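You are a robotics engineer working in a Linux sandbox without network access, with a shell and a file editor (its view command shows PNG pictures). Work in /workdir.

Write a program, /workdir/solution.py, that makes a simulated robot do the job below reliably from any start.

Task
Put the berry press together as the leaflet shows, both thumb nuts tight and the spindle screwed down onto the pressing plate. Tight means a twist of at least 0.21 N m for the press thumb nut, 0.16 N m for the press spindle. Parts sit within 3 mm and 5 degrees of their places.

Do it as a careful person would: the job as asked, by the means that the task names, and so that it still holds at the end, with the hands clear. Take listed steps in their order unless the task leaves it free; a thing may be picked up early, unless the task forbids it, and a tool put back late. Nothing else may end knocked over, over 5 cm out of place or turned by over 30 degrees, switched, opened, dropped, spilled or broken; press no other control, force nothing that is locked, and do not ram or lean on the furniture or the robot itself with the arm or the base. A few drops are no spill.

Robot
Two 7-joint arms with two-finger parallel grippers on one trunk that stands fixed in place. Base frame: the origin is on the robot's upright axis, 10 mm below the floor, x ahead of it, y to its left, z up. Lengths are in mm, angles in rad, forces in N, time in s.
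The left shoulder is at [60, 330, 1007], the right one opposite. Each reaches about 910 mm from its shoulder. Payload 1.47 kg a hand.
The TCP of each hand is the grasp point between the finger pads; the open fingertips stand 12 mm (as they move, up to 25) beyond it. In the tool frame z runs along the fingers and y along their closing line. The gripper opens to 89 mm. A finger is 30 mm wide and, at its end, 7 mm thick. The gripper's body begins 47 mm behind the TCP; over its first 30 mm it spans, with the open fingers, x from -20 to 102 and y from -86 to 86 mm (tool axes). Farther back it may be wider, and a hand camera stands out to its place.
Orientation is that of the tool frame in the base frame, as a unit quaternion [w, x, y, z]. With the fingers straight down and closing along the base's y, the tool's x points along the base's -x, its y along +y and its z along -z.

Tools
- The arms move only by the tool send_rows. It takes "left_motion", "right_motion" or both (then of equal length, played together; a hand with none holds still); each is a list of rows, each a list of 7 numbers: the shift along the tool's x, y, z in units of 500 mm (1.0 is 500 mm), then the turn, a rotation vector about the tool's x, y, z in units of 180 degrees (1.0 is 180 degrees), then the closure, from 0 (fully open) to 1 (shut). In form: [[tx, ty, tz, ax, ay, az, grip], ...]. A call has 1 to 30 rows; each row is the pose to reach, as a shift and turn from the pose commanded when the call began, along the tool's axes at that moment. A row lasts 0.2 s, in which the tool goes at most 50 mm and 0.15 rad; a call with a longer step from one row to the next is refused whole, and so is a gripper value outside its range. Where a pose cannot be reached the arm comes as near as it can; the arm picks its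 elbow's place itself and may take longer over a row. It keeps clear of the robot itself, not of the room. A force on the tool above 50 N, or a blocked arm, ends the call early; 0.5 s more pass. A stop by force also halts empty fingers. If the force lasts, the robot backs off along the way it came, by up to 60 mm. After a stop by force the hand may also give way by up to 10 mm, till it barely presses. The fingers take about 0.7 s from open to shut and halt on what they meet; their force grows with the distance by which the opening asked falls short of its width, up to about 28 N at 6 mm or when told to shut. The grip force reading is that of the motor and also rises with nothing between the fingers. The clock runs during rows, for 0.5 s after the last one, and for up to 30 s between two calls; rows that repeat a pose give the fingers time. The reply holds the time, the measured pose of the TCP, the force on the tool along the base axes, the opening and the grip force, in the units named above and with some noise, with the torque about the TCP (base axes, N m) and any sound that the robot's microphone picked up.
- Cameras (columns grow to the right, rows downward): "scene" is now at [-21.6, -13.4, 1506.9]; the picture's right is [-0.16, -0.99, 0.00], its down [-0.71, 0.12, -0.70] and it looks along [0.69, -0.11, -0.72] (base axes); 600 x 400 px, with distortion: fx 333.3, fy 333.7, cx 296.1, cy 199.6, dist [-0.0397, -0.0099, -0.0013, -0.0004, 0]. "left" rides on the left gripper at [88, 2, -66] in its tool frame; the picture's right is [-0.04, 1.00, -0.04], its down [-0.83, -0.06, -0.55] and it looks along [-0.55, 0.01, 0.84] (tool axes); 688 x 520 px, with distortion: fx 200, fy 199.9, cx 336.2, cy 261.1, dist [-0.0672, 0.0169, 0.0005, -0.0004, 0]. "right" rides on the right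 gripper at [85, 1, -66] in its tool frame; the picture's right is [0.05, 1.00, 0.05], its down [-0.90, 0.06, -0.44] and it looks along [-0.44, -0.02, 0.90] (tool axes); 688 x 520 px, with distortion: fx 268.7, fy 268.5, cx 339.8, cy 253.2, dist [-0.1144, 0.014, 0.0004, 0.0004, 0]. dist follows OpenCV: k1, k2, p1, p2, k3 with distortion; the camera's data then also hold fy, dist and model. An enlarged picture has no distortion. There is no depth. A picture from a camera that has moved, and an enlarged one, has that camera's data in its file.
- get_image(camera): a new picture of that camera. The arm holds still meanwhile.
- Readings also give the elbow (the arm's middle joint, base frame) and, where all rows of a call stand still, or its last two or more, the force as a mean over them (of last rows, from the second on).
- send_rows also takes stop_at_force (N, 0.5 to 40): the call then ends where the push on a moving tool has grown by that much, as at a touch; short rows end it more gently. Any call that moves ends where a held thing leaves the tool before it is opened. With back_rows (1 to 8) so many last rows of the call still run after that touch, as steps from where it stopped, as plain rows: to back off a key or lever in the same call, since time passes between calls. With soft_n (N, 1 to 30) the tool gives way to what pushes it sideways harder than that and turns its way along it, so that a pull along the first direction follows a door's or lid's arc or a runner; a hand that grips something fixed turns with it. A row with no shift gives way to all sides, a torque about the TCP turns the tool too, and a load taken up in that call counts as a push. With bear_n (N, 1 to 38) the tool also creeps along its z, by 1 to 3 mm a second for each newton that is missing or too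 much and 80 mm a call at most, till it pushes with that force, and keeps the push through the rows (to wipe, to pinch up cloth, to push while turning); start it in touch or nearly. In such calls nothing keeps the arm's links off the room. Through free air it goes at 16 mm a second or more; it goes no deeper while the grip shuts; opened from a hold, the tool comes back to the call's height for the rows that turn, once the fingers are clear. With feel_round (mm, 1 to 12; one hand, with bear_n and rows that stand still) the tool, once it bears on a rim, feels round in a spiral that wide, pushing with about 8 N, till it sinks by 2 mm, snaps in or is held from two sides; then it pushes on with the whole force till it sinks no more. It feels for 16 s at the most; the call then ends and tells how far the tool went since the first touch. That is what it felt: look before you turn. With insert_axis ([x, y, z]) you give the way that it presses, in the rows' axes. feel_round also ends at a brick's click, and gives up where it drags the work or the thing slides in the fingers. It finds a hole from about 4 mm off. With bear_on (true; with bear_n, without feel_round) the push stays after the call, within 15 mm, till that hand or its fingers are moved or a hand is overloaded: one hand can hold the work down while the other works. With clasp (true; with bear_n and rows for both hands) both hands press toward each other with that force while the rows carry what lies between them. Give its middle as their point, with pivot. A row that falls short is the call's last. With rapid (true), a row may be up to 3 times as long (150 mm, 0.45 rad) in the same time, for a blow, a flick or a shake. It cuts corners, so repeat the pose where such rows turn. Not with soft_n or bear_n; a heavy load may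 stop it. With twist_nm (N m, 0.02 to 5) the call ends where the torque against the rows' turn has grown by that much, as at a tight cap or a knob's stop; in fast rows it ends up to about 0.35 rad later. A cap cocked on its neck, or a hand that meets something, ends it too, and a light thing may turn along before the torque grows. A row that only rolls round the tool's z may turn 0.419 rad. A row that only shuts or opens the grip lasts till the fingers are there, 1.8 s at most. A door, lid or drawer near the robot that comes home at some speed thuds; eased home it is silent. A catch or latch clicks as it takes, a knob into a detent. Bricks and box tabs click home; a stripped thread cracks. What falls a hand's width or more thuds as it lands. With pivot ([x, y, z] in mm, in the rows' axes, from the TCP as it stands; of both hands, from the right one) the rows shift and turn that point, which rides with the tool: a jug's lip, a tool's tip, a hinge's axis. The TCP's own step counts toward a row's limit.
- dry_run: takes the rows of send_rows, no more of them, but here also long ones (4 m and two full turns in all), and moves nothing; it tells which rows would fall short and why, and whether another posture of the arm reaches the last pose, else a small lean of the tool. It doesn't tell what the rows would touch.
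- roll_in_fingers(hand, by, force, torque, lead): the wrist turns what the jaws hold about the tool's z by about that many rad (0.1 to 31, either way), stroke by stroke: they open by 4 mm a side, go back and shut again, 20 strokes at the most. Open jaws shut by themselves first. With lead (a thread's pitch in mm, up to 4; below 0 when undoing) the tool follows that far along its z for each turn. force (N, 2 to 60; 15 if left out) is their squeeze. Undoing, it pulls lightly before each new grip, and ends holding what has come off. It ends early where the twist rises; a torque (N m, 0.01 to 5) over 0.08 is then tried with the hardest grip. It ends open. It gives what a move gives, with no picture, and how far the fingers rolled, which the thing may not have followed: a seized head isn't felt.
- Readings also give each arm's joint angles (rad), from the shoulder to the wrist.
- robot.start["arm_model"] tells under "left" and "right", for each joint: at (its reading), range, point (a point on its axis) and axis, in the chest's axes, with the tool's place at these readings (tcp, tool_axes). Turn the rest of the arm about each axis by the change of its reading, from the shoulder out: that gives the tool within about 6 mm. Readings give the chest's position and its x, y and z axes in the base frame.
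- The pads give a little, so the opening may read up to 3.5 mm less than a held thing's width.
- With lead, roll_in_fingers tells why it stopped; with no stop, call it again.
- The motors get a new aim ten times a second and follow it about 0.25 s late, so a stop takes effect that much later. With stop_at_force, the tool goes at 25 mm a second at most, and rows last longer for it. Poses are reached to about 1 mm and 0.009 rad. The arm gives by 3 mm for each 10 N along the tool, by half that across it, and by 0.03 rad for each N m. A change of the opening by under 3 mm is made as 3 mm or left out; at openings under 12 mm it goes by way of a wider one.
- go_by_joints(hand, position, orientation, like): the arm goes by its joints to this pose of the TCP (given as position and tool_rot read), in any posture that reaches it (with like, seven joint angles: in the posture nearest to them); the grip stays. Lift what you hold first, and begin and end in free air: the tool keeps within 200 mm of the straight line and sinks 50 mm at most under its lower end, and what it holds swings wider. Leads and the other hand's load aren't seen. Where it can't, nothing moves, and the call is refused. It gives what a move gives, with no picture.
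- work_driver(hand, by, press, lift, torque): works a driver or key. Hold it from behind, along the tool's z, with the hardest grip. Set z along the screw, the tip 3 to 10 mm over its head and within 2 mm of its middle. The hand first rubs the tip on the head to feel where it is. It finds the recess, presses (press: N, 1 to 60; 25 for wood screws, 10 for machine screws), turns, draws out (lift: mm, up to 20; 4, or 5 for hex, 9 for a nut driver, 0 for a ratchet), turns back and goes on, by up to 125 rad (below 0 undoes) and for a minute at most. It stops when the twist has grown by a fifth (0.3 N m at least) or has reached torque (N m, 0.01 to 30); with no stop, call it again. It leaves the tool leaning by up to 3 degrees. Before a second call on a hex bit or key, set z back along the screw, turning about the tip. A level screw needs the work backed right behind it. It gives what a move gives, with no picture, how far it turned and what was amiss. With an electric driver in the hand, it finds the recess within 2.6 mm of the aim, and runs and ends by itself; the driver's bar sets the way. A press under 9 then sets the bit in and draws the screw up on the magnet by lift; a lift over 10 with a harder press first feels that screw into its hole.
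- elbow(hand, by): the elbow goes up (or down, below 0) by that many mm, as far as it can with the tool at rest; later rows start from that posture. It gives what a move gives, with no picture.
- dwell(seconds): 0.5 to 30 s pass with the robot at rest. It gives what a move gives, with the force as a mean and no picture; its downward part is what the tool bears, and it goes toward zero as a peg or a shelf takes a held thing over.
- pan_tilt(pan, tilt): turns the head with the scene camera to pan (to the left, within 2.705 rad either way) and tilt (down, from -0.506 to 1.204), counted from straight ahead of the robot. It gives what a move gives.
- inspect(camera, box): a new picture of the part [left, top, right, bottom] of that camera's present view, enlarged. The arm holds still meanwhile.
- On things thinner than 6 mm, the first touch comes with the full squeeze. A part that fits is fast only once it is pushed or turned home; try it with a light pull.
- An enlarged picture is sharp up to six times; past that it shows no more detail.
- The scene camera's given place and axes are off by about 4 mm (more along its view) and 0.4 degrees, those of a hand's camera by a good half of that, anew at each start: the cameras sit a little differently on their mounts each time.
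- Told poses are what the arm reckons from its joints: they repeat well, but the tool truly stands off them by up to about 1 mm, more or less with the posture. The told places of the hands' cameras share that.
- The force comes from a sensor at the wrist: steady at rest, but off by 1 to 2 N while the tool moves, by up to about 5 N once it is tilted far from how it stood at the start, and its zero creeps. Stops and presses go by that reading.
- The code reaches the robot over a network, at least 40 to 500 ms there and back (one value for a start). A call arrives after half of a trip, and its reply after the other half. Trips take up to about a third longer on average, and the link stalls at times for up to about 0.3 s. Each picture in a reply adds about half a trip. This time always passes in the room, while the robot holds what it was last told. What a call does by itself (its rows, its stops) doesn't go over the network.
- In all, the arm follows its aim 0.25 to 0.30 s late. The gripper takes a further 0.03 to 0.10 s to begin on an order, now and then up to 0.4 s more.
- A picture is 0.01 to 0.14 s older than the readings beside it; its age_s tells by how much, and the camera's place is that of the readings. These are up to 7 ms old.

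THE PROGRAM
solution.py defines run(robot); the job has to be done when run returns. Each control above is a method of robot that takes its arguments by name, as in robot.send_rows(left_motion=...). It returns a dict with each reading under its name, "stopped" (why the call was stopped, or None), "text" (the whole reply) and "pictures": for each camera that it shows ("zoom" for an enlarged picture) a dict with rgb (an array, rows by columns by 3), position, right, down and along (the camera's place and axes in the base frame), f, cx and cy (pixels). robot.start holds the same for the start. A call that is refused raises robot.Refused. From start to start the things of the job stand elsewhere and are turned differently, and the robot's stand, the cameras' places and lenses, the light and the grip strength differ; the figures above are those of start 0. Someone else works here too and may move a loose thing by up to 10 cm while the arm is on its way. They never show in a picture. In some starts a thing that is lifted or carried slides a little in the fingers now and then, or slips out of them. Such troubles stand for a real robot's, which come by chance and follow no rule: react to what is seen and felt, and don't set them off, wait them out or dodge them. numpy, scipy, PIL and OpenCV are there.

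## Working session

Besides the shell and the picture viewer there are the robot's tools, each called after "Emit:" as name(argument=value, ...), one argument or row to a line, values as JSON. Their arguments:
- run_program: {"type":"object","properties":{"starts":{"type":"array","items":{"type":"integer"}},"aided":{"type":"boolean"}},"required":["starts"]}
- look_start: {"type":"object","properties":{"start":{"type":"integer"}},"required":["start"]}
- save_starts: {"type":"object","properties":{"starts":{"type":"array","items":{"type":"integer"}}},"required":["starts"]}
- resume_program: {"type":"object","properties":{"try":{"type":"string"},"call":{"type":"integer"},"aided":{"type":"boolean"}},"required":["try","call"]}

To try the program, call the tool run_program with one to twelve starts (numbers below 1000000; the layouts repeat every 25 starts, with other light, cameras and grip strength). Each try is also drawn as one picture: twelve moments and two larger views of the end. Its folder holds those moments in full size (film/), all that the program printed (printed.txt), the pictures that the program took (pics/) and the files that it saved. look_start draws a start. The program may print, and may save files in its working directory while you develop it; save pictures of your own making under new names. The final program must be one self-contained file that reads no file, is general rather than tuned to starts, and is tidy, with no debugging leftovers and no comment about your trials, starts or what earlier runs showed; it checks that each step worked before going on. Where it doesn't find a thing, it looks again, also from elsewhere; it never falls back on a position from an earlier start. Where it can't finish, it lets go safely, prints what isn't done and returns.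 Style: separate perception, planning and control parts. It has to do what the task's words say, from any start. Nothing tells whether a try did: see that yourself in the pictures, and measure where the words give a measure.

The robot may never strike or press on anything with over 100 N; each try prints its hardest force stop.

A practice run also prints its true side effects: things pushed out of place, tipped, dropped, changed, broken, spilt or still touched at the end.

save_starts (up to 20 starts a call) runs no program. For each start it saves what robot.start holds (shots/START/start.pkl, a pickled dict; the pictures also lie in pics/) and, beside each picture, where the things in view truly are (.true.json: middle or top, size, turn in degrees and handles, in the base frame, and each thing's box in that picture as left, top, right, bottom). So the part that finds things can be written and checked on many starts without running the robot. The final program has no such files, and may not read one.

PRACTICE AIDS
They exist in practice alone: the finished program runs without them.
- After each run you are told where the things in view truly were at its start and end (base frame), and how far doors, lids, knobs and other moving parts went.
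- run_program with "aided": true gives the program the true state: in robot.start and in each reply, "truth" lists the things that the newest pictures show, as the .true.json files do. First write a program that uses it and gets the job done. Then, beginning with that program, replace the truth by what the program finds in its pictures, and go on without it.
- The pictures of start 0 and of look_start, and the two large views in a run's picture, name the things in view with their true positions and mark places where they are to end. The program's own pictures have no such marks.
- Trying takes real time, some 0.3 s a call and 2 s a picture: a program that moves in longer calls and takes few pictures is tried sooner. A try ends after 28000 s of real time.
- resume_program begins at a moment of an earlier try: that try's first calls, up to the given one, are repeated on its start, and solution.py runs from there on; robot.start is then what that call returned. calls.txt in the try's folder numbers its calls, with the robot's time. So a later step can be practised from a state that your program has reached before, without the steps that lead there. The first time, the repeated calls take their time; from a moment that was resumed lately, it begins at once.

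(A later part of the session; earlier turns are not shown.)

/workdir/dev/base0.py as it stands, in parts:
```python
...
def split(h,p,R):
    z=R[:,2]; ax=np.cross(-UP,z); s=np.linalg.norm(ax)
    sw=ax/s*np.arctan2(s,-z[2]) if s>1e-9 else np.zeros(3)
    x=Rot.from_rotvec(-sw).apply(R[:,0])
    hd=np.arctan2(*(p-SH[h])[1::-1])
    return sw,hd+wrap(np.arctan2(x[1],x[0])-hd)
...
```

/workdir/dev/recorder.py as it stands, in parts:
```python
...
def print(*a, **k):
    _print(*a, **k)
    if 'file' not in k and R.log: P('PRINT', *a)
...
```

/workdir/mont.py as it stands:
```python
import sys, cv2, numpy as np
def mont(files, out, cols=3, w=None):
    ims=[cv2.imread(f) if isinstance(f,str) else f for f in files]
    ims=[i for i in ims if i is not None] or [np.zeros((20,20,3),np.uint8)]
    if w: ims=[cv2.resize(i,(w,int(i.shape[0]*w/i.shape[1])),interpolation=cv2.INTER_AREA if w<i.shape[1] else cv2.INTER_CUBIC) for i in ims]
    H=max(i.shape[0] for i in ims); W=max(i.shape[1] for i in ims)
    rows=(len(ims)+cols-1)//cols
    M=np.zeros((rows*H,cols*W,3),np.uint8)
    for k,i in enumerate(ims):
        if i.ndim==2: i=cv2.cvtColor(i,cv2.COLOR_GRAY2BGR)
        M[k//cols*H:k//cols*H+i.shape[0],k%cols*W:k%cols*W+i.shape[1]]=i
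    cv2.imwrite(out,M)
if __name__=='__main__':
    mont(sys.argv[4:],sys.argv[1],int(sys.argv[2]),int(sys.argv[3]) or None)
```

View /workdir/runs/035_start308/film.png

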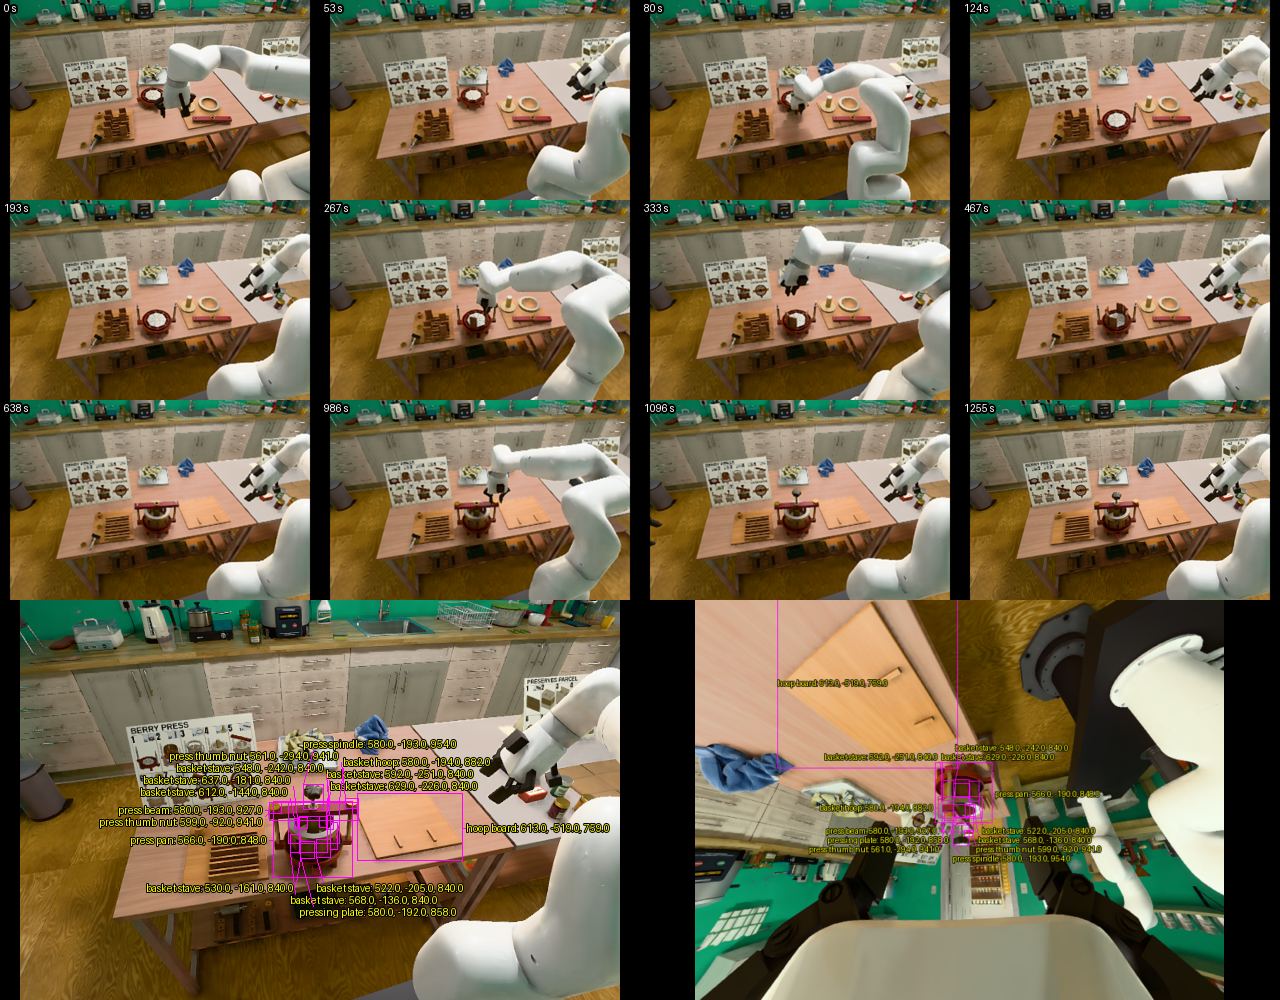

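Emit:
run_program(
  starts=[312,313,314,315,316,317,318,319,320,321,322,323],
)

```text
start 312: the program ran to its end; ended at 1318 s after 495 calls; force stops 0; side effects: none; picture: runs/036_start312/film.png
truly, at the start (base frame, mm): press pan middle [773.0, -272.0, 832.0], turned -95.0 degrees; basket stave middle [588.0, 69.0, 795.0], turned 82.0 degrees; basket stave middle [578.0, -24.0, 795.0], turned 84.0 degrees; basket stave middle [629.0, 64.0, 795.0], turned 84.0 degrees; basket stave middle [621.0, -14.0, 795.0], turned 84.0 degrees; basket stave middle [671.0, 60.0, 795.0], turned -96.0 degrees; basket stave middle [663.0, -19.0, 795.0], turned -96.0 degrees; basket stave middle [713.0, 56.0, 795.0], turned -96.0 degrees; basket stave middle [705.0, -23.0, 795.0], turned -96.0 degrees; basket hoop middle [653.0, -633.0, 759.0], turned -96.0 degrees; pressing plate middle [675.0, -467.0, 797.0], turned -128.0 degrees; press beam middle [519.0, -557.0, 771.0], turned 73.0 degrees; press thumb nut middle [686.0, 145.0, 756.0], turned -99.0 degrees; press thumb nut middle [748.0, 175.0, 745.0], turned 111.0 degrees; press spindle middle [650.0, 216.0, 753.0], turned 146.0 degrees; stave board middle [679.0, 45.0, 759.0], turned -96.0 degrees
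truly, at the end (base frame, mm): press pan middle [569.0, -193.0, 832.0], turned -111.0 degrees; basket stave middle [620.0, -158.0, 824.0], turned -44.0 degrees; basket stave middle [583.0, -254.0, 824.0], turned 1.0 degrees; basket stave middle [580.0, -143.0, 824.0], turned 1.0 degrees; basket stave middle [637.0, -197.0, 824.0], turned -89.0 degrees; basket stave middle [541.0, -160.0, 824.0], turned -134.0 degrees; basket stave middle [622.0, -237.0, 824.0], turned -134.0 degrees; basket stave middle [525.0, -199.0, 824.0], turned -89.0 degrees; basket stave middle [543.0, -238.0, 824.0], turned 136.0 degrees; basket hoop middle [582.0, -199.0, 865.0], turned 17.0 degrees; pressing plate middle [582.0, -198.0, 841.0], turned -92.0 degrees; press beam middle [582.0, -199.0, 907.0], turned -111.0 degrees; press thumb nut middle [617.0, -107.0, 920.0], turned -20.0 degrees; press thumb nut middle [545.0, -289.0, 920.0], turned -29.0 degrees; press spindle middle [582.0, -199.0, 933.0], turned 81.0 degrees; hoop board middle [619.0, -553.0, 749.0], turned -96.0 degrees
The press is together, with the nuts and the spindle tight.

start 313: the program ran to its end; ended at 1239 s after 461 calls; force stops 0; side effects: none; picture: runs/036_start313/film.png
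truly, at the start (base frame, mm): press pan middle [869.0, -31.0, 825.0], turned -63.0 degrees; basket stave middle [542.0, 235.0, 789.0], turned 94.0 degrees; basket stave middle [546.0, 168.0, 789.0], turned 93.0 degrees; basket stave middle [584.0, 249.0, 789.0], turned 93.0 degrees; basket stave middle [587.0, 170.0, 789.0], turned 93.0 degrees; basket stave middle [625.0, 251.0, 789.0], turned -87.0 degrees; basket stave middle [629.0, 172.0, 789.0], turned -87.0 degrees; basket stave middle [667.0, 253.0, 789.0], turned -87.0 degrees; basket stave middle [671.0, 174.0, 789.0], turned -87.0 degrees; basket hoop middle [746.0, -408.0, 753.0], turned -84.0 degrees; pressing plate middle [732.0, -257.0, 791.0], turned -84.0 degrees; press beam middle [628.0, -365.0, 766.0], turned 85.0 degrees; press thumb nut middle [698.0, 441.0, 738.0], turned -21.0 degrees; press thumb nut middle [576.0, 326.0, 749.0], turned -126.0 degrees; press spindle middle [677.0, 317.0, 757.0], turned -110.0 degrees; stave board middle [635.0, 237.0, 753.0], turned -87.0 degrees
truly, at the end (base frame, mm): press pan middle [580.0, -64.0, 825.0], turned -89.0 degrees; basket stave middle [542.0, -86.0, 817.0], turned 114.0 degrees; basket stave middle [616.0, -115.0, 817.0], turned 23.0 degrees; basket stave middle [573.0, -116.0, 817.0], turned 158.0 degrees; basket stave middle [645.0, -85.0, 817.0], turned 68.0 degrees; basket stave middle [541.0, -44.0, 817.0], turned -112.0 degrees; basket stave middle [572.0, -13.0, 817.0], turned -157.0 degrees; basket stave middle [614.0, -12.0, 817.0], turned -22.0 degrees; basket stave middle [644.0, -42.0, 817.0], turned -67.0 degrees; basket hoop middle [594.0, -64.0, 858.0], turned -84.0 degrees; pressing plate middle [594.0, -63.0, 834.0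], turned -72.0 degrees; press beam middle [594.0, -64.0, 900.0], turned 91.0 degrees; press thumb nut middle [592.0, 34.0, 913.0], turned 146.0 degrees; press thumb nut middle [595.0, -162.0, 913.0], turned -45.0 degrees; press spindle middle [594.0, -64.0, 926.0], turned 85.0 degrees
The press is together, with the nuts and the spindle tight.

start 314: the program ran to its end; ended at 1182 s after 484 calls; force stops 0; side effects: none; picture: runs/036_start314/film.png
truly, at the start (base frame, mm): press pan middle [790.0, -378.0, 844.0], turned -108.0 degrees; basket stave middle [586.0, -27.0, 806.0], turned 75.0 degrees; basket stave middle [554.0, -87.0, 806.0], turned 78.0 degrees; basket stave middle [613.0, -17.0, 806.0], turned 78.0 degrees; basket stave middle [596.0, -96.0, 806.0], turned 78.0 degrees; basket stave middle [655.0, -25.0, 806.0], turned -102.0 degrees; basket stave middle [638.0, -105.0, 806.0], turned -102.0 degrees; basket stave middle [697.0, -34.0, 806.0], turned -102.0 degrees; basket stave middle [680.0, -113.0, 806.0], turned -102.0 degrees; basket hoop middle [552.0, -709.0, 767.0], turned -103.0 degrees; pressing plate middle [573.0, -542.0, 806.0], turned -162.0 degrees; press beam middle [455.0, -629.0, 779.0], turned 85.0 degrees; press thumb nut middle [725.0, 103.0, 755.0], turned 63.0 degrees; press thumb nut middle [637.0, 141.0, 755.0], turned -60.0 degrees; press spindle middle [779.0, -14.0, 774.0], turned 114.0 degrees
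truly, at the end (base frame, mm): press pan middle [540.0, -281.0, 844.0], turned -112.0 degrees; basket stave middle [511.0, -247.0, 836.0], turned 46.0 degrees; basket stave middle [592.0, -246.0, 836.0], turned -44.0 degrees; basket stave middle [512.0, -327.0, 836.0], turned -44.0 degrees; basket stave middle [495.0, -287.0, 836.0], turned 91.0 degrees; basket stave middle [594.0, -326.0, 836.0], turned -134.0 degrees; basket stave middle [609.0, -286.0, 836.0], turned 91.0 degrees; basket stave middle [552.0, -229.0, 836.0], turned -179.0 degrees; basket stave middle [554.0, -343.0, 836.0], turned -179.0 degrees; basket hoop middle [553.0, -287.0, 877.0], turned -11.0 degrees; pressing plate middle [553.0, -286.0, 853.0], turned -138.0 degrees; press beam middle [552.0, -286.0, 921.0], turned -112.0 degrees; press thumb nut middle [589.0, -193.0, 934.0], turned 121.0 degrees; press thumb nut middle [515.0, -379.0, 934.0], turned 67.0 degrees; press spindle middle [552.0, -286.0, 947.0], turned -30.0 degrees; hoop board middle [529.0, -629.0, 757.0], turned -103.0 degrees
The press is together, with the nuts and the spindle tight.

start 315: the program ran to its end; ended at 1260 s after 512 calls; force stops 0; side effects: none; picture: runs/036_start315/film.png
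truly, at the start (base frame, mm): press pan middle [771.0, -259.0, 834.0], turned -101.0 degrees; basket stave middle [577.0, 86.0, 797.0], turned 82.0 degrees; basket stave middle [566.0, 7.0, 797.0], turned 82.0 degrees; basket stave middle [617.0, 63.0, 797.0], turned 82.0 degrees; basket stave middle [590.0, 2.0, 797.0], turned 87.0 degrees; basket stave middle [661.0, 74.0, 797.0], turned -98.0 degrees; basket stave middle [649.0, -4.0, 797.0], turned -98.0 degrees; basket stave middle [702.0, 68.0, 797.0], turned -98.0 degrees; basket stave middle [691.0, -10.0, 797.0], turned -98.0 degrees; basket hoop middle [592.0, -593.0, 761.0], turned -98.0 degrees; pressing plate middle [616.0, -447.0, 799.0], turned -98.0 degrees; press beam middle [480.0, -503.0, 773.0], turned 78.0 degrees; press thumb nut middle [578.0, 188.0, 758.0], turned -7.0 degrees; press thumb nut middle [657.0, 217.0, 747.0], turned 56.0 degrees; press spindle middle [775.0, 208.0, 755.0], turned -90.0 degrees; hoop board middle [561.0, -523.0, 751.0], turned -98.0 degrees
truly, at the end (base frame, mm): press pan middle [568.0, -184.0, 834.0], turned -111.0 degrees; basket stave middle [621.0, -227.0, 826.0], turned 47.0 degrees; basket stave middle [636.0, -188.0, 826.0], turned -88.0 degrees; basket stave middle [619.0, -149.0, 826.0], turned -43.0 degrees; basket stave middle [525.0, -190.0, 826.0], turned 92.0 degrees; basket stave middle [540.0, -151.0, 826.0], turned -133.0 degrees; basket stave middle [582.0, -245.0, 826.0], turned -178.0 degrees; basket stave middle [579.0, -133.0, 826.0], turned 2.0 degrees; basket stave middle [542.0, -229.0, 826.0], turned 137.0 degrees; basket hoop middle [581.0, -189.0, 867.0], turned 28.0 degrees; pressing plate middle [581.0, -189.0, 844.0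], turned -74.0 degrees; press beam middle [581.0, -189.0, 910.0], turned -111.0 degrees; press thumb nut middle [546.0, -281.0, 923.0], turned -71.0 degrees; press thumb nut middle [616.0, -97.0, 923.0], turned -38.0 degrees; press spindle middle [581.0, -189.0, 935.0], turned -56.0 degrees; hoop board middle [561.0, -523.0, 751.0], turned -98.0 degrees
The press is together, with the nuts and the spindle tight.

start 316: the program ran to its end; ended at 1575 s after 578 calls; force stops 0; side effects: none; picture: runs/036_start316/film.png
truly, at the start (base frame, mm): press pan middle [799.0, -95.0, 844.0], turned -98.0 degrees; basket stave middle [583.0, 199.0, 805.0], turned 95.0 degrees; basket stave middle [591.0, 116.0, 805.0], turned 95.0 degrees; basket stave middle [627.0, 203.0, 805.0], turned 95.0 degrees; basket stave middle [635.0, 120.0, 805.0], turned 95.0 degrees; basket stave middle [671.0, 207.0, 805.0], turned -85.0 degrees; basket stave middle [679.0, 124.0, 805.0], turned -85.0 degrees; basket stave middle [715.0, 212.0, 805.0], turned -85.0 degrees; basket stave middle [723.0, 129.0, 805.0], turned -85.0 degrees; basket hoop middle [773.0, -456.0, 767.0], turned -81.0 degrees; pressing plate middle [752.0, -309.0, 807.0], turned -81.0 degrees; press beam middle [657.0, -405.0, 780.0], turned 96.0 degrees; press thumb nut middle [575.0, 294.0, 764.0], turned -85.0 degrees; press thumb nut middle [759.0, 360.0, 753.0], turned -147.0 degrees; press spindle middle [586.0, 371.0, 761.0], turned -29.0 degrees
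truly, at the end (base frame, mm): press pan middle [623.0, -93.0, 844.0], turned -90.0 degrees; basket stave middle [614.0, -39.0, 836.0], turned -157.0 degrees; basket stave middle [660.0, -147.0, 836.0], turned -158.0 degrees; basket stave middle [583.0, -71.0, 836.0], turned 68.0 degrees; basket stave middle [691.0, -116.0, 836.0], turned 68.0 degrees; basket stave middle [583.0, -116.0, 836.0], turned -67.0 degrees; basket stave middle [659.0, -39.0, 836.0], turned -22.0 degrees; basket stave middle [615.0, -148.0, 836.0], turned -22.0 degrees; basket stave middle [691.0, -71.0, 836.0], turned -67.0 degrees; basket hoop middle [637.0, -93.0, 879.0], turned -102.0 degrees; pressing plate middle [638.0, -93.0, 854.0], turned -58.0 degrees; press beam middle [637.0, -93.0, 923.0], turned -90.0 degrees; press thumb nut middle [637.0, -196.0, 937.0], turned 19.0 degrees; press thumb nut middle [636.0, 10.0, 937.0], turned 32.0 degrees; press spindle middle [637.0, -93.0, 950.0], turned 109.0 degrees
the nut slipped out of the left hand; looking again
the nut slipped out of the left hand; looking again
The press is together, with the nuts and the spindle tight.

start 317: the program ran to its end; ended at 1852 s after 617 calls; force stops 0; side effects: none; picture: runs/036_start317/film.png
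truly, at the start (base frame, mm): press pan middle [847.0, -193.0, 839.0], turned -95.0 degrees; basket stave middle [576.0, 110.0, 803.0], turned 89.0 degrees; basket stave middle [575.0, 31.0, 803.0], turned 89.0 degrees; basket stave middle [617.0, 109.0, 803.0], turned 89.0 degrees; basket stave middle [616.0, 30.0, 803.0], turned 90.0 degrees; basket stave middle [659.0, 109.0, 803.0], turned -91.0 degrees; basket stave middle [658.0, 30.0, 803.0], turned -91.0 degrees; basket stave middle [701.0, 108.0, 803.0], turned -91.0 degrees; basket stave middle [700.0, 29.0, 803.0], turned -91.0 degrees; basket hoop middle [680.0, -533.0, 767.0], turned -90.0 degrees; pressing plate middle [683.0, -381.0, 805.0], turned -90.0 degrees; press beam middle [575.0, -458.0, 780.0], turned -106.0 degrees; press thumb nut middle [638.0, 262.0, 753.0], turned 77.0 degrees; press thumb nut middle [743.0, 208.0, 764.0], turned -179.0 degrees; press spindle middle [756.0, 136.0, 779.0], turned -9.0 degrees
truly, at the end (base frame, mm): press pan middle [601.0, -156.0, 839.0], turned -99.0 degrees; basket stave middle [627.0, -212.0, 832.0], turned 13.0 degrees; basket stave middle [643.0, -111.0, 832.0], turned -32.0 degrees; basket stave middle [584.0, -206.0, 832.0], turned -32.0 degrees; basket stave middle [661.0, -187.0, 832.0], turned 59.0 degrees; basket stave middle [566.0, -128.0, 832.0], turned -121.0 degrees; basket stave middle [668.0, -145.0, 832.0], turned -76.0 degrees; basket stave middle [601.0, -104.0, 832.0], turned 13.0 degrees; basket stave middle [559.0, -171.0, 832.0], turned -76.0 degrees; basket hoop middle [614.0, -158.0, 872.0], turned -54.0 degrees; pressing plate middle [614.0, -158.0, 849.0], turned -53.0 degrees; press beam middle [614.0, -157.0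, 914.0], turned -99.0 degrees; press thumb nut middle [629.0, -61.0, 927.0], turned 73.0 degrees; press thumb nut middle [598.0, -254.0, 927.0], turned -75.0 degrees; press spindle middle [614.0, -157.0, 940.0], turned 53.0 degrees; hoop board middle [638.0, -467.0, 757.0], turned -90.0 degrees
the spindle isn't where it should be; looking again
the spindle isn't where it should be; looking again
The press is together, with the nuts and the spindle tight.

start 318: the program ran to its end; ended at 2564 s after 787 calls; force stops 0; side effects: bp beam on the floor; picture: runs/036_start318/film.png
truly, at the start (base frame, mm): press pan middle [858.0, -176.0, 835.0], turned -96.0 degrees; basket stave middle [592.0, 134.0, 798.0], turned 86.0 degrees; basket stave middle [590.0, 76.0, 798.0], turned 87.0 degrees; basket stave middle [637.0, 166.0, 798.0], turned 88.0 degrees; basket stave middle [631.0, 74.0, 798.0], turned 87.0 degrees; basket stave middle [678.0, 151.0, 798.0], turned -93.0 degrees; basket stave middle [673.0, 71.0, 798.0], turned -93.0 degrees; basket stave middle [720.0, 148.0, 798.0], turned -93.0 degrees; basket stave middle [715.0, 69.0, 798.0], turned -93.0 degrees; basket hoop middle [693.0, -546.0, 760.0], turned -93.0 degrees; pressing plate middle [706.0, -374.0, 799.0], turned -93.0 degrees; press beam middle [543.0, -445.0, 772.0], turned -93.0 degrees; press thumb nut middle [647.0, 297.0, 748.0], turned -45.0 degrees; press thumb nut middle [727.0, 282.0, 748.0], turned 117.0 degrees; press spindle middle [784.0, 199.0, 766.0], turned 98.0 degrees
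truly, at the end (base frame, mm): press pan middle [591.0, -99.0, 835.0], turned -108.0 degrees; basket stave middle [645.0, -139.0, 827.0], turned 49.0 degrees; basket stave middle [606.0, -158.0, 827.0], turned 4.0 degrees; basket stave middle [547.0, -107.0, 827.0], turned 94.0 degrees; basket stave middle [658.0, -98.0, 827.0], turned 94.0 degrees; basket stave middle [599.0, -47.0, 827.0], turned 4.0 degrees; basket stave middle [561.0, -66.0, 827.0], turned -131.0 degrees; basket stave middle [640.0, -60.0, 827.0], turned -41.0 degrees; basket stave middle [567.0, -145.0, 827.0], turned -41.0 degrees; basket hoop middle [603.0, -102.0, 868.0], turned -125.0 degrees; pressing plate middle [604.0, -102.0, 844.0], turned -67.0 degrees; press beam middle [280.0, -276.0, 11.0], turned 36.0 degrees; press thumb nut middle [647.0, 297.0, 748.0], turned -45.0 degrees; press thumb nut middle [727.0, 282.0, 748.0], turned 117.0 degrees; press spindle middle [784.0, 199.0, 767.0], turned 97.0 degrees; hoop board middle [652.0, -468.0, 751.0], turned -93.0 degrees
the beam slipped out of the right hand; looking again
Stopping: the beam was not found
Not done: 1 x beam not in place, 2 x nut not in place, 1 x spindle not in place

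start 319: the program ran to its end; ended at 1337 s after 499 calls; force stops 0; side effects: none; picture: runs/036_start319/film.png
truly, at the start (base frame, mm): press pan middle [801.0, 0.0, 826.0], turned -84.0 degrees; basket stave middle [541.0, 249.0, 789.0], turned 101.0 degrees; basket stave middle [532.0, 184.0, 789.0], turned 99.0 degrees; basket stave middle [560.0, 269.0, 789.0], turned -80.0 degrees; basket stave middle [574.0, 191.0, 789.0], turned 99.0 degrees; basket stave middle [602.0, 276.0, 789.0], turned -81.0 degrees; basket stave middle [615.0, 198.0, 789.0], turned -81.0 degrees; basket stave middle [644.0, 283.0, 789.0], turned -81.0 degrees; basket stave middle [657.0, 205.0, 789.0], turned -81.0 degrees; basket hoop middle [756.0, -383.0, 752.0], turned -78.0 degrees; pressing plate middle [724.0, -215.0, 790.0], turned -78.0 degrees; press beam middle [629.0, -344.0, 764.0], turned 101.0 degrees; press thumb nut middle [523.0, 366.0, 750.0], turned -74.0 degrees; press thumb nut middle [552.0, 329.0, 750.0], turned 131.0 degrees; press spindle middle [629.0, 446.0, 746.0], turned 134.0 degrees; hoop board middle [702.0, -318.0, 742.0], turned -78.0 degrees
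truly, at the end (base frame, mm): press pan middle [582.0, -48.0, 826.0], turned -75.0 degrees; basket stave middle [651.0, -52.0, 818.0], turned 83.0 degrees; basket stave middle [639.0, -10.0, 818.0], turned 128.0 degrees; basket stave middle [630.0, -89.0, 818.0], turned -142.0 degrees; basket stave middle [561.0, -1.0, 818.0], turned 38.0 degrees; basket stave middle [602.0, 11.0, 818.0], turned -7.0 degrees; basket stave middle [539.0, -38.0, 818.0], turned -97.0 degrees; basket stave middle [551.0, -79.0, 818.0], turned -52.0 degrees; basket stave middle [588.0, -101.0, 818.0], turned -7.0 degrees; basket hoop middle [596.0, -44.0, 859.0], turned -51.0 degrees; pressing plate middle [596.0, -45.0, 835.0], turned -63.0 degrees; press beam middle [596.0, -45.0, 902.0], turned -75.0 degrees; press thumb nut middle [621.0, -140.0, 915.0], turned -87.0 degrees; press thumb nut middle [569.0, 50.0, 915.0], turned 95.0 degrees; press spindle middle [596.0, -45.0, 927.0], turned 39.0 degrees
The press is together, with the nuts and the spindle tight.

start 320: the program ran to its end; ended at 1313 s after 535 calls; force stops 0; side effects: none; picture: runs/036_start320/film.png
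truly, at the start (base frame, mm): press pan middle [851.0, -35.0, 836.0], turned -85.0 degrees; basket stave middle [525.0, 266.0, 796.0], turned 95.0 degrees; basket stave middle [532.0, 182.0, 796.0], turned 95.0 degrees; basket stave middle [569.0, 270.0, 796.0], turned 95.0 degrees; basket stave middle [577.0, 186.0, 796.0], turned 95.0 degrees; basket stave middle [614.0, 274.0, 796.0], turned -85.0 degrees; basket stave middle [622.0, 190.0, 796.0], turned -85.0 degrees; basket stave middle [659.0, 278.0, 796.0], turned -85.0 degrees; basket stave middle [666.0, 194.0, 796.0], turned -85.0 degrees; basket hoop middle [745.0, -398.0, 756.0], turned -85.0 degrees; pressing plate middle [736.0, -242.0, 797.0], turned -85.0 degrees; press beam middle [603.0, -329.0, 769.0], turned -84.0 degrees; press thumb nut middle [721.0, 422.0, 742.0], turned 66.0 degrees; press thumb nut middle [619.0, 396.0, 745.0], turned -117.0 degrees; press spindle middle [796.0, 396.0, 751.0], turned -109.0 degrees; stave board middle [625.0, 260.0, 758.0], turned -85.0 degrees
truly, at the end (base frame, mm): press pan middle [579.0, -51.0, 836.0], turned -84.0 degrees; basket stave middle [646.0, -22.0, 827.0], turned 118.0 degrees; basket stave middle [620.0, -102.0, 827.0], turned 28.0 degrees; basket stave middle [536.0, -32.0, 827.0], turned 73.0 degrees; basket stave middle [650.0, -67.0, 827.0], turned 73.0 degrees; basket stave middle [576.0, -106.0, 827.0], turned -17.0 degrees; basket stave middle [610.0, 7.0, 827.0], turned -17.0 degrees; basket stave middle [564.0, 3.0, 827.0], turned 28.0 degrees; basket stave middle [540.0, -78.0, 827.0], turned -62.0 degrees; basket hoop middle [593.0, -49.0, 870.0], turned 9.0 degrees; pressing plate middle [594.0, -49.0, 845.0], turned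 -68.0 degrees; press beam middle [593.0, -50.0, 916.0], turned 96.0 degrees; press thumb nut middle [582.0, 54.0, 930.0], turned -78.0 degrees; press thumb nut middle [603.0, -153.0, 930.0], turned 36.0 degrees; press spindle middle [593.0, -50.0, 943.0], turned 129.0 degrees
The press is together, with the nuts and the spindle tight.

start 321: the program ran to its end; ended at 1275 s after 513 calls; force stops 0; side effects: none; picture: runs/036_start321/film.png
truly, at the start (base frame, mm): press pan middle [787.0, -372.0, 844.0], turned -102.0 degrees; basket stave middle [563.0, -25.0, 807.0], turned -100.0 degrees; basket stave middle [564.0, -116.0, 807.0], turned 84.0 degrees; basket stave middle [588.0, -24.0, 807.0], turned 83.0 degrees; basket stave middle [590.0, -113.0, 807.0], turned 79.0 degrees; basket stave middle [647.0, -41.0, 807.0], turned -101.0 degrees; basket stave middle [632.0, -121.0, 807.0], turned -101.0 degrees; basket stave middle [689.0, -50.0, 807.0], turned -101.0 degrees; basket stave middle [674.0, -129.0, 807.0], turned -101.0 degrees; basket hoop middle [569.0, -734.0, 769.0], turned -101.0 degrees; pressing plate middle [585.0, -591.0, 808.0], turned -141.0 degrees; press beam middle [457.0, -611.0, 782.0], turned -107.0 degrees; press thumb nut middle [678.0, 102.0, 755.0], turned 148.0 degrees; press thumb nut middle [558.0, 101.0, 755.0], turned 106.0 degrees; press spindle middle [770.0, 55.0, 768.0], turned -97.0 degrees; stave board middle [654.0, -57.0, 770.0], turned -101.0 degrees
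truly, at the end (base frame, mm): press pan middle [538.0, -296.0, 844.0], turned -108.0 degrees; basket stave middle [514.0, -344.0, 836.0], turned 139.0 degrees; basket stave middle [493.0, -305.0, 836.0], turned 94.0 degrees; basket stave middle [508.0, -263.0, 836.0], turned 49.0 degrees; basket stave middle [607.0, -296.0, 836.0], turned -86.0 degrees; basket stave middle [588.0, -257.0, 836.0], turned 139.0 degrees; basket stave middle [594.0, -337.0, 836.0], turned -131.0 degrees; basket stave middle [546.0, -244.0, 836.0], turned -176.0 degrees; basket stave middle [554.0, -357.0, 836.0], turned -176.0 degrees; basket hoop middle [551.0, -300.0, 877.0], turned 28.0 degrees; pressing plate middle [551.0, -301.0, 853.0], turned -114.0 degrees; press beam middle [551.0, -301.0, 921.0], turned 72.0 degrees; press thumb nut middle [519.0, -395.0, 934.0], turned -92.0 degrees; press thumb nut middle [582.0, -206.0, 934.0], turned 166.0 degrees; press spindle middle [551.0, -301.0, 947.0], turned 149.0 degrees; hoop board middle [539.0, -651.0, 759.0], turned -101.0 degrees
The press is together, with the nuts and the spindle tight.

start 322: the program ran to its end; ended at 1181 s after 477 calls; force stops 0; side effects: none; picture: runs/036_start322/film.png
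truly, at the start (base frame, mm): press pan middle [771.0, -108.0, 843.0], turned -94.0 degrees; basket stave middle [579.0, 203.0, 805.0], turned 90.0 degrees; basket stave middle [578.0, 120.0, 805.0], turned 89.0 degrees; basket stave middle [622.0, 203.0, 805.0], turned 90.0 degrees; basket stave middle [622.0, 120.0, 805.0], turned 90.0 degrees; basket stave middle [666.0, 203.0, 805.0], turned -90.0 degrees; basket stave middle [666.0, 120.0, 805.0], turned -90.0 degrees; basket stave middle [709.0, 203.0, 805.0], turned -90.0 degrees; basket stave middle [709.0, 120.0, 805.0], turned -90.0 degrees; basket hoop middle [714.0, -492.0, 766.0], turned -90.0 degrees; pressing plate middle [738.0, -332.0, 805.0], turned 170.0 degrees; press beam middle [587.0, -405.0, 774.0], turned -130.0 degrees; press thumb nut middle [600.0, 331.0, 753.0], turned -14.0 degrees; press thumb nut middle [753.0, 344.0, 753.0], turned -20.0 degrees; press spindle middle [676.0, 341.0, 761.0], turned -19.0 degrees
truly, at the end (base frame, mm): press pan middle [588.0, -79.0, 843.0], turned -99.0 degrees; basket stave middle [632.0, -32.0, 835.0], turned 148.0 degrees; basket stave middle [615.0, -138.0, 835.0], turned 13.0 degrees; basket stave middle [588.0, -25.0, 835.0], turned -167.0 degrees; basket stave middle [651.0, -112.0, 835.0], turned 58.0 degrees; basket stave middle [545.0, -94.0, 835.0], turned -77.0 degrees; basket stave middle [552.0, -51.0, 835.0], turned -122.0 degrees; basket stave middle [571.0, -130.0, 835.0], turned -32.0 degrees; basket stave middle [657.0, -68.0, 835.0], turned -77.0 degrees; basket hoop middle [602.0, -81.0, 877.0], turned -66.0 degrees; pressing plate middle [602.0, -82.0, 853.0], turned -166.0 degrees; press beam middle [602.0, -82.0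, 921.0], turned -100.0 degrees; press thumb nut middle [585.0, -181.0, 935.0], turned 47.0 degrees; press thumb nut middle [618.0, 19.0, 935.0], turned 135.0 degrees; press spindle middle [602.0, -82.0, 948.0], turned 21.0 degrees; hoop board middle [674.0, -417.0, 756.0], turned -90.0 degrees
The press is together, with the nuts and the spindle tight.

start 323: the program ran to its end; ended at 1188 s after 481 calls; force stops 0; side effects: none; picture: runs/036_start323/film.png
truly, at the start (base frame, mm): press pan middle [860.0, -59.0, 829.0], turned -75.0 degrees; basket stave middle [527.0, 232.0, 792.0], turned 98.0 degrees; basket stave middle [538.0, 154.0, 792.0], turned 98.0 degrees; basket stave middle [569.0, 238.0, 792.0], turned 98.0 degrees; basket stave middle [579.0, 160.0, 792.0], turned 98.0 degrees; basket stave middle [610.0, 243.0, 792.0], turned -82.0 degrees; basket stave middle [621.0, 165.0, 792.0], turned -82.0 degrees; basket stave middle [651.0, 249.0, 792.0], turned -82.0 degrees; basket stave middle [662.0, 171.0, 792.0], turned -82.0 degrees; basket hoop middle [764.0, -430.0, 755.0], turned -79.0 degrees; pressing plate middle [737.0, -276.0, 793.0], turned -79.0 degrees; press beam middle [615.0, -393.0, 767.0], turned -71.0 degrees; press thumb nut middle [714.0, 306.0, 753.0], turned -148.0 degrees; press thumb nut middle [666.0, 375.0, 742.0], turned 14.0 degrees; press spindle middle [506.0, 389.0, 750.0], turned 172.0 degrees
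truly, at the end (base frame, mm): press pan middle [580.0, -60.0, 829.0], turned -93.0 degrees; basket stave middle [570.0, -111.0, 821.0], turned 154.0 degrees; basket stave middle [612.0, -113.0, 821.0], turned 20.0 degrees; basket stave middle [541.0, -80.0, 821.0], turned 109.0 degrees; basket stave middle [644.0, -85.0, 821.0], turned 64.0 degrees; basket stave middle [543.0, -38.0, 821.0], turned -116.0 degrees; basket stave middle [575.0, -9.0, 821.0], turned 19.0 degrees; basket stave middle [617.0, -11.0, 821.0], turned -26.0 degrees; basket stave middle [646.0, -42.0, 821.0], turned -71.0 degrees; basket hoop middle [594.0, -61.0, 861.0], turned 53.0 degrees; pressing plate middle [594.0, -60.0, 838.0], turned -38.0 degrees; press beam middle [594.0, -61.0, 903.0], turned 87.0 degrees; press thumb nut middle [598.0, 36.0, 916.0], turned -38.0 degrees; press thumb nut middle [588.0, -158.0, 916.0], turned -13.0 degrees; press spindle middle [594.0, -61.0, 929.0], turned 121.0 degrees
The press is together, with the nuts and the spindle tight.
```

```bash
cd /workdir
python3 - <<'E'
import re,glob
for r in ('036_start318','035_start311'):
    L=[l.split() for l in open(f'runs/{r}/calls.txt')]
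    s=''.join({'send_rows':'s','inspect':'i'}.get(l[3],'x') for l in L)
    k=[m.start() for m in re.finditer('iiis+isisi',s) if float(L[m.start()][1])>450][0]
    print(r,[(l[0],round(float(l[1])-float(p[1]),1),l[3][0]) for p,l in zip(L[k-1:k+12],L[k:k+13])])
E
grep -l "slipped" runs/0{26,27,28,29,30,31,32,33,34}_*/printed.txt | while read f; do d=$(dirname $f); echo "$d: $(grep slipped $f | cut -d' ' -f2 | tr '\n' ' ')"; done; cat dev/lg.sh; sed -n 1,60p dev/tools.py
```

```text
036_start318 [('353', 0.1, 'i'), ('354', 0.1, 'i'), ('355', 0.1, 'i'), ('356', 1.2, 's'), ('357', 1.0, 's'), ('358', 1.0, 's'), ('359', 2.4, 's'), ('360', 1.4, 's'), ('361', 2.0, 's'), ('362', 1.1, 's'), ('363', 1.2, 's'), ('364', 1.6, 's'), ('365', 4.3, 's')]
035_start311 [('340', 0.1, 'i'), ('341', 0.2, 'i'), ('342', 0.2, 'i'), ('343', 1.1, 's'), ('344', 2.5, 's'), ('345', 1.4, 's'), ('346', 2.1, 's'), ('347', 1.5, 's'), ('348', 1.3, 's'), ('349', 1.6, 's'), ('350', 4.5, 's'), ('351', 0.1, 'i'), ('352', 2.2, 's')]
runs/026_start61: stave 
runs/027_start77: stave mishap 
runs/027_start79: beam mishap nut 
runs/027_start84: mishap nut 
runs/027_start87: mishap stave 
runs/030_start14: stave plate nut 
runs/030_start24: plate 
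runs/032_start202: stave plate plate 
runs/032_start214: stave plate spindle 
runs/032_start217: stave 
runs/034_start211: stave 
runs/034_start213: spindle 
runs/034_start215: nut 
runs/034_start216: stave nut 
#!/bin/bash
# lg.sh run from to : log lines between call numbers, shortened
awk -v a=$2 -v b=$3 '/^\[/{split(substr($1,2),x," "); n=x[1]+0} n>=a&&n<=b' /workdir/runs/$1/log.txt | grep -v " look \|off aim" | sed -e 's/stopped in row \([0-9]*\) ([a-z]* hand): the force on the tool changed.*/TOUCH \1/' -e 's/send_rows/s/' -e "s/'stop_at_force': //" -e 's/j567 \[[^]]*\]//' -e 's/  */ /g' | cut -c1-${4:-200}
import sys,pickle,glob,time,json; sys.path.insert(0,'/workdir')
import core
from core import *
from mont import mont
np.set_printoptions(precision=1,suppress=True,linewidth=200)
NAMES = dict(pan='press pan', stave='basket stave', hoop='basket hoop', plate='pressing plate', beam='press beam', nut='press thumb nut', spindle='press spindle', rack='stave board')
def rgb(v):
    o=np.float32([[0.58, 0.58, 0.58], [1.2, -1.2, 0], [0.55, 0.55, -1.1]])
    return v.rgb if hasattr(v,'rgb') else np.clip((v.image@np.linalg.inv(o).T)**2/255,0,255).astype(np.uint8)
def draw(v,things,others=(),k=1.5):
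    im=cv2.resize(rgb(v)[...,::-1],None,fx=k,fy=k,interpolation=cv2.INTER_CUBIC)
    for t in things:
        p,_=t.outline(origin(v.pose)); p=p[v.shows(p,[o for o in list(things)+list(others) if o is not t])]
        for u in v.project(p): cv2.circle(im,tuple(int(round(x)) for x in ((u+.5)*k-.5)*16),20,(0,255,0),-1,cv2.LINE_AA,4)
    return im
def crop(v,things,others=(),k=3,r=None):
    t=things[0]; im=draw(v,things,others,k); u=(v.project(t.middle)+.5)*k; h=int(k*(r or 1.3*t.shape.radius)*v.focal/apply(inverse(v.pose),t.middle)[2])
    return cv2.getRectSubPix(im,(2*h,2*h),tuple(map(float,u)))
def desc(t,truth=()):
    s = f"{t.kind} {t.middle} yaw {np.degrees(heading(axis(t.pose,0))):.1f} tilt {np.degrees(angle_between(axis(t.pose,2),Z)):.1f} s {t.size:.3f} m {t.match:.2f}/{t.seen}"
    c = [x for x in truth if x['name'] == NAMES.get(t.kind)]
    if c:
        x = min(c, key=lambda x: norm(x['centre'] - t.middle)); s += f" | err {t.middle - x['centre']} true yaw {x['yaw']} tilt {x['tilt']}"
    return s
class Run:
    def __init__(s,name):
        s.dir=glob.glob(f'/workdir/runs/{name}')[0]; s.cams={}
        s.ns=sorted(int(f[-8:-4]) for f in glob.glob(s.dir+'/v????.pkl'))
    def rec(s,n): return pickle.load(open(f'{s.dir}/v{n:04d}.pkl' if n!='end' else s.dir+'/end.pkl','rb'))
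    def view(s,n):
        d=s.rec(n); d['pic']['rgb']=cv2.imdecode(d['pic']['rgb'],1); c=d['name']
        if c not in s.cams: s.cams[c]=Camera(c,d['pic'],np.eye(4))
        s.cams[c].error=d['error'].copy()
        class B: readings=d['readings']
        v=View(s.cams[c],d['pic'],d['point'],[x for h in HANDS for x in Arm(B,h).solids()]); v.rgb=d['pic']['rgb']; v.n=n; v.truth=d['truth']; v.point=d['point']; v.tools={h:Arm(B,h).pose for h in HANDS}; v.where=d['where']
        return v
    def scene(s,n):
        d=s.rec(n); sc=Scene(); sc.things=[Thing(*t) for t in d['things']]; sc.table,sc.size,sc.table_edge=d['table'],d['size'],d['edge']; return sc
import os
if os.path.exists('/workdir/v/a.png'): os.remove('/workdir/v/a.png')
def sheet(ims,cols=3,w=600,out='/workdir/v/a.png'):
    ims=[cv2.resize(i,(w,int(w*i.shape[0]/i.shape[1])),interpolation=cv2.INTER_AREA) for i in ims]; h=max(i.shape[0] for i in ims)
    ims=[cv2.copyMakeBorder(i,0,h-i.shape[0],0,0,0) for i in ims]; ims+=[ims[0]*0]*(-len(ims)%cols)
    cv2.imwrite(out,np.vstack([np.hstack(ims[i:i+cols]) for i in range(0,len(ims),cols)]))
def true_of(v,kind,near=None):
    c=[x for x in v.truth if x['name']==NAMES[kind]]; return min(c,key=lambda x:norm(x['centre']-(v.point if near is None else near)))grep: runs/031_*/printed.txt: No such file or directory
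```

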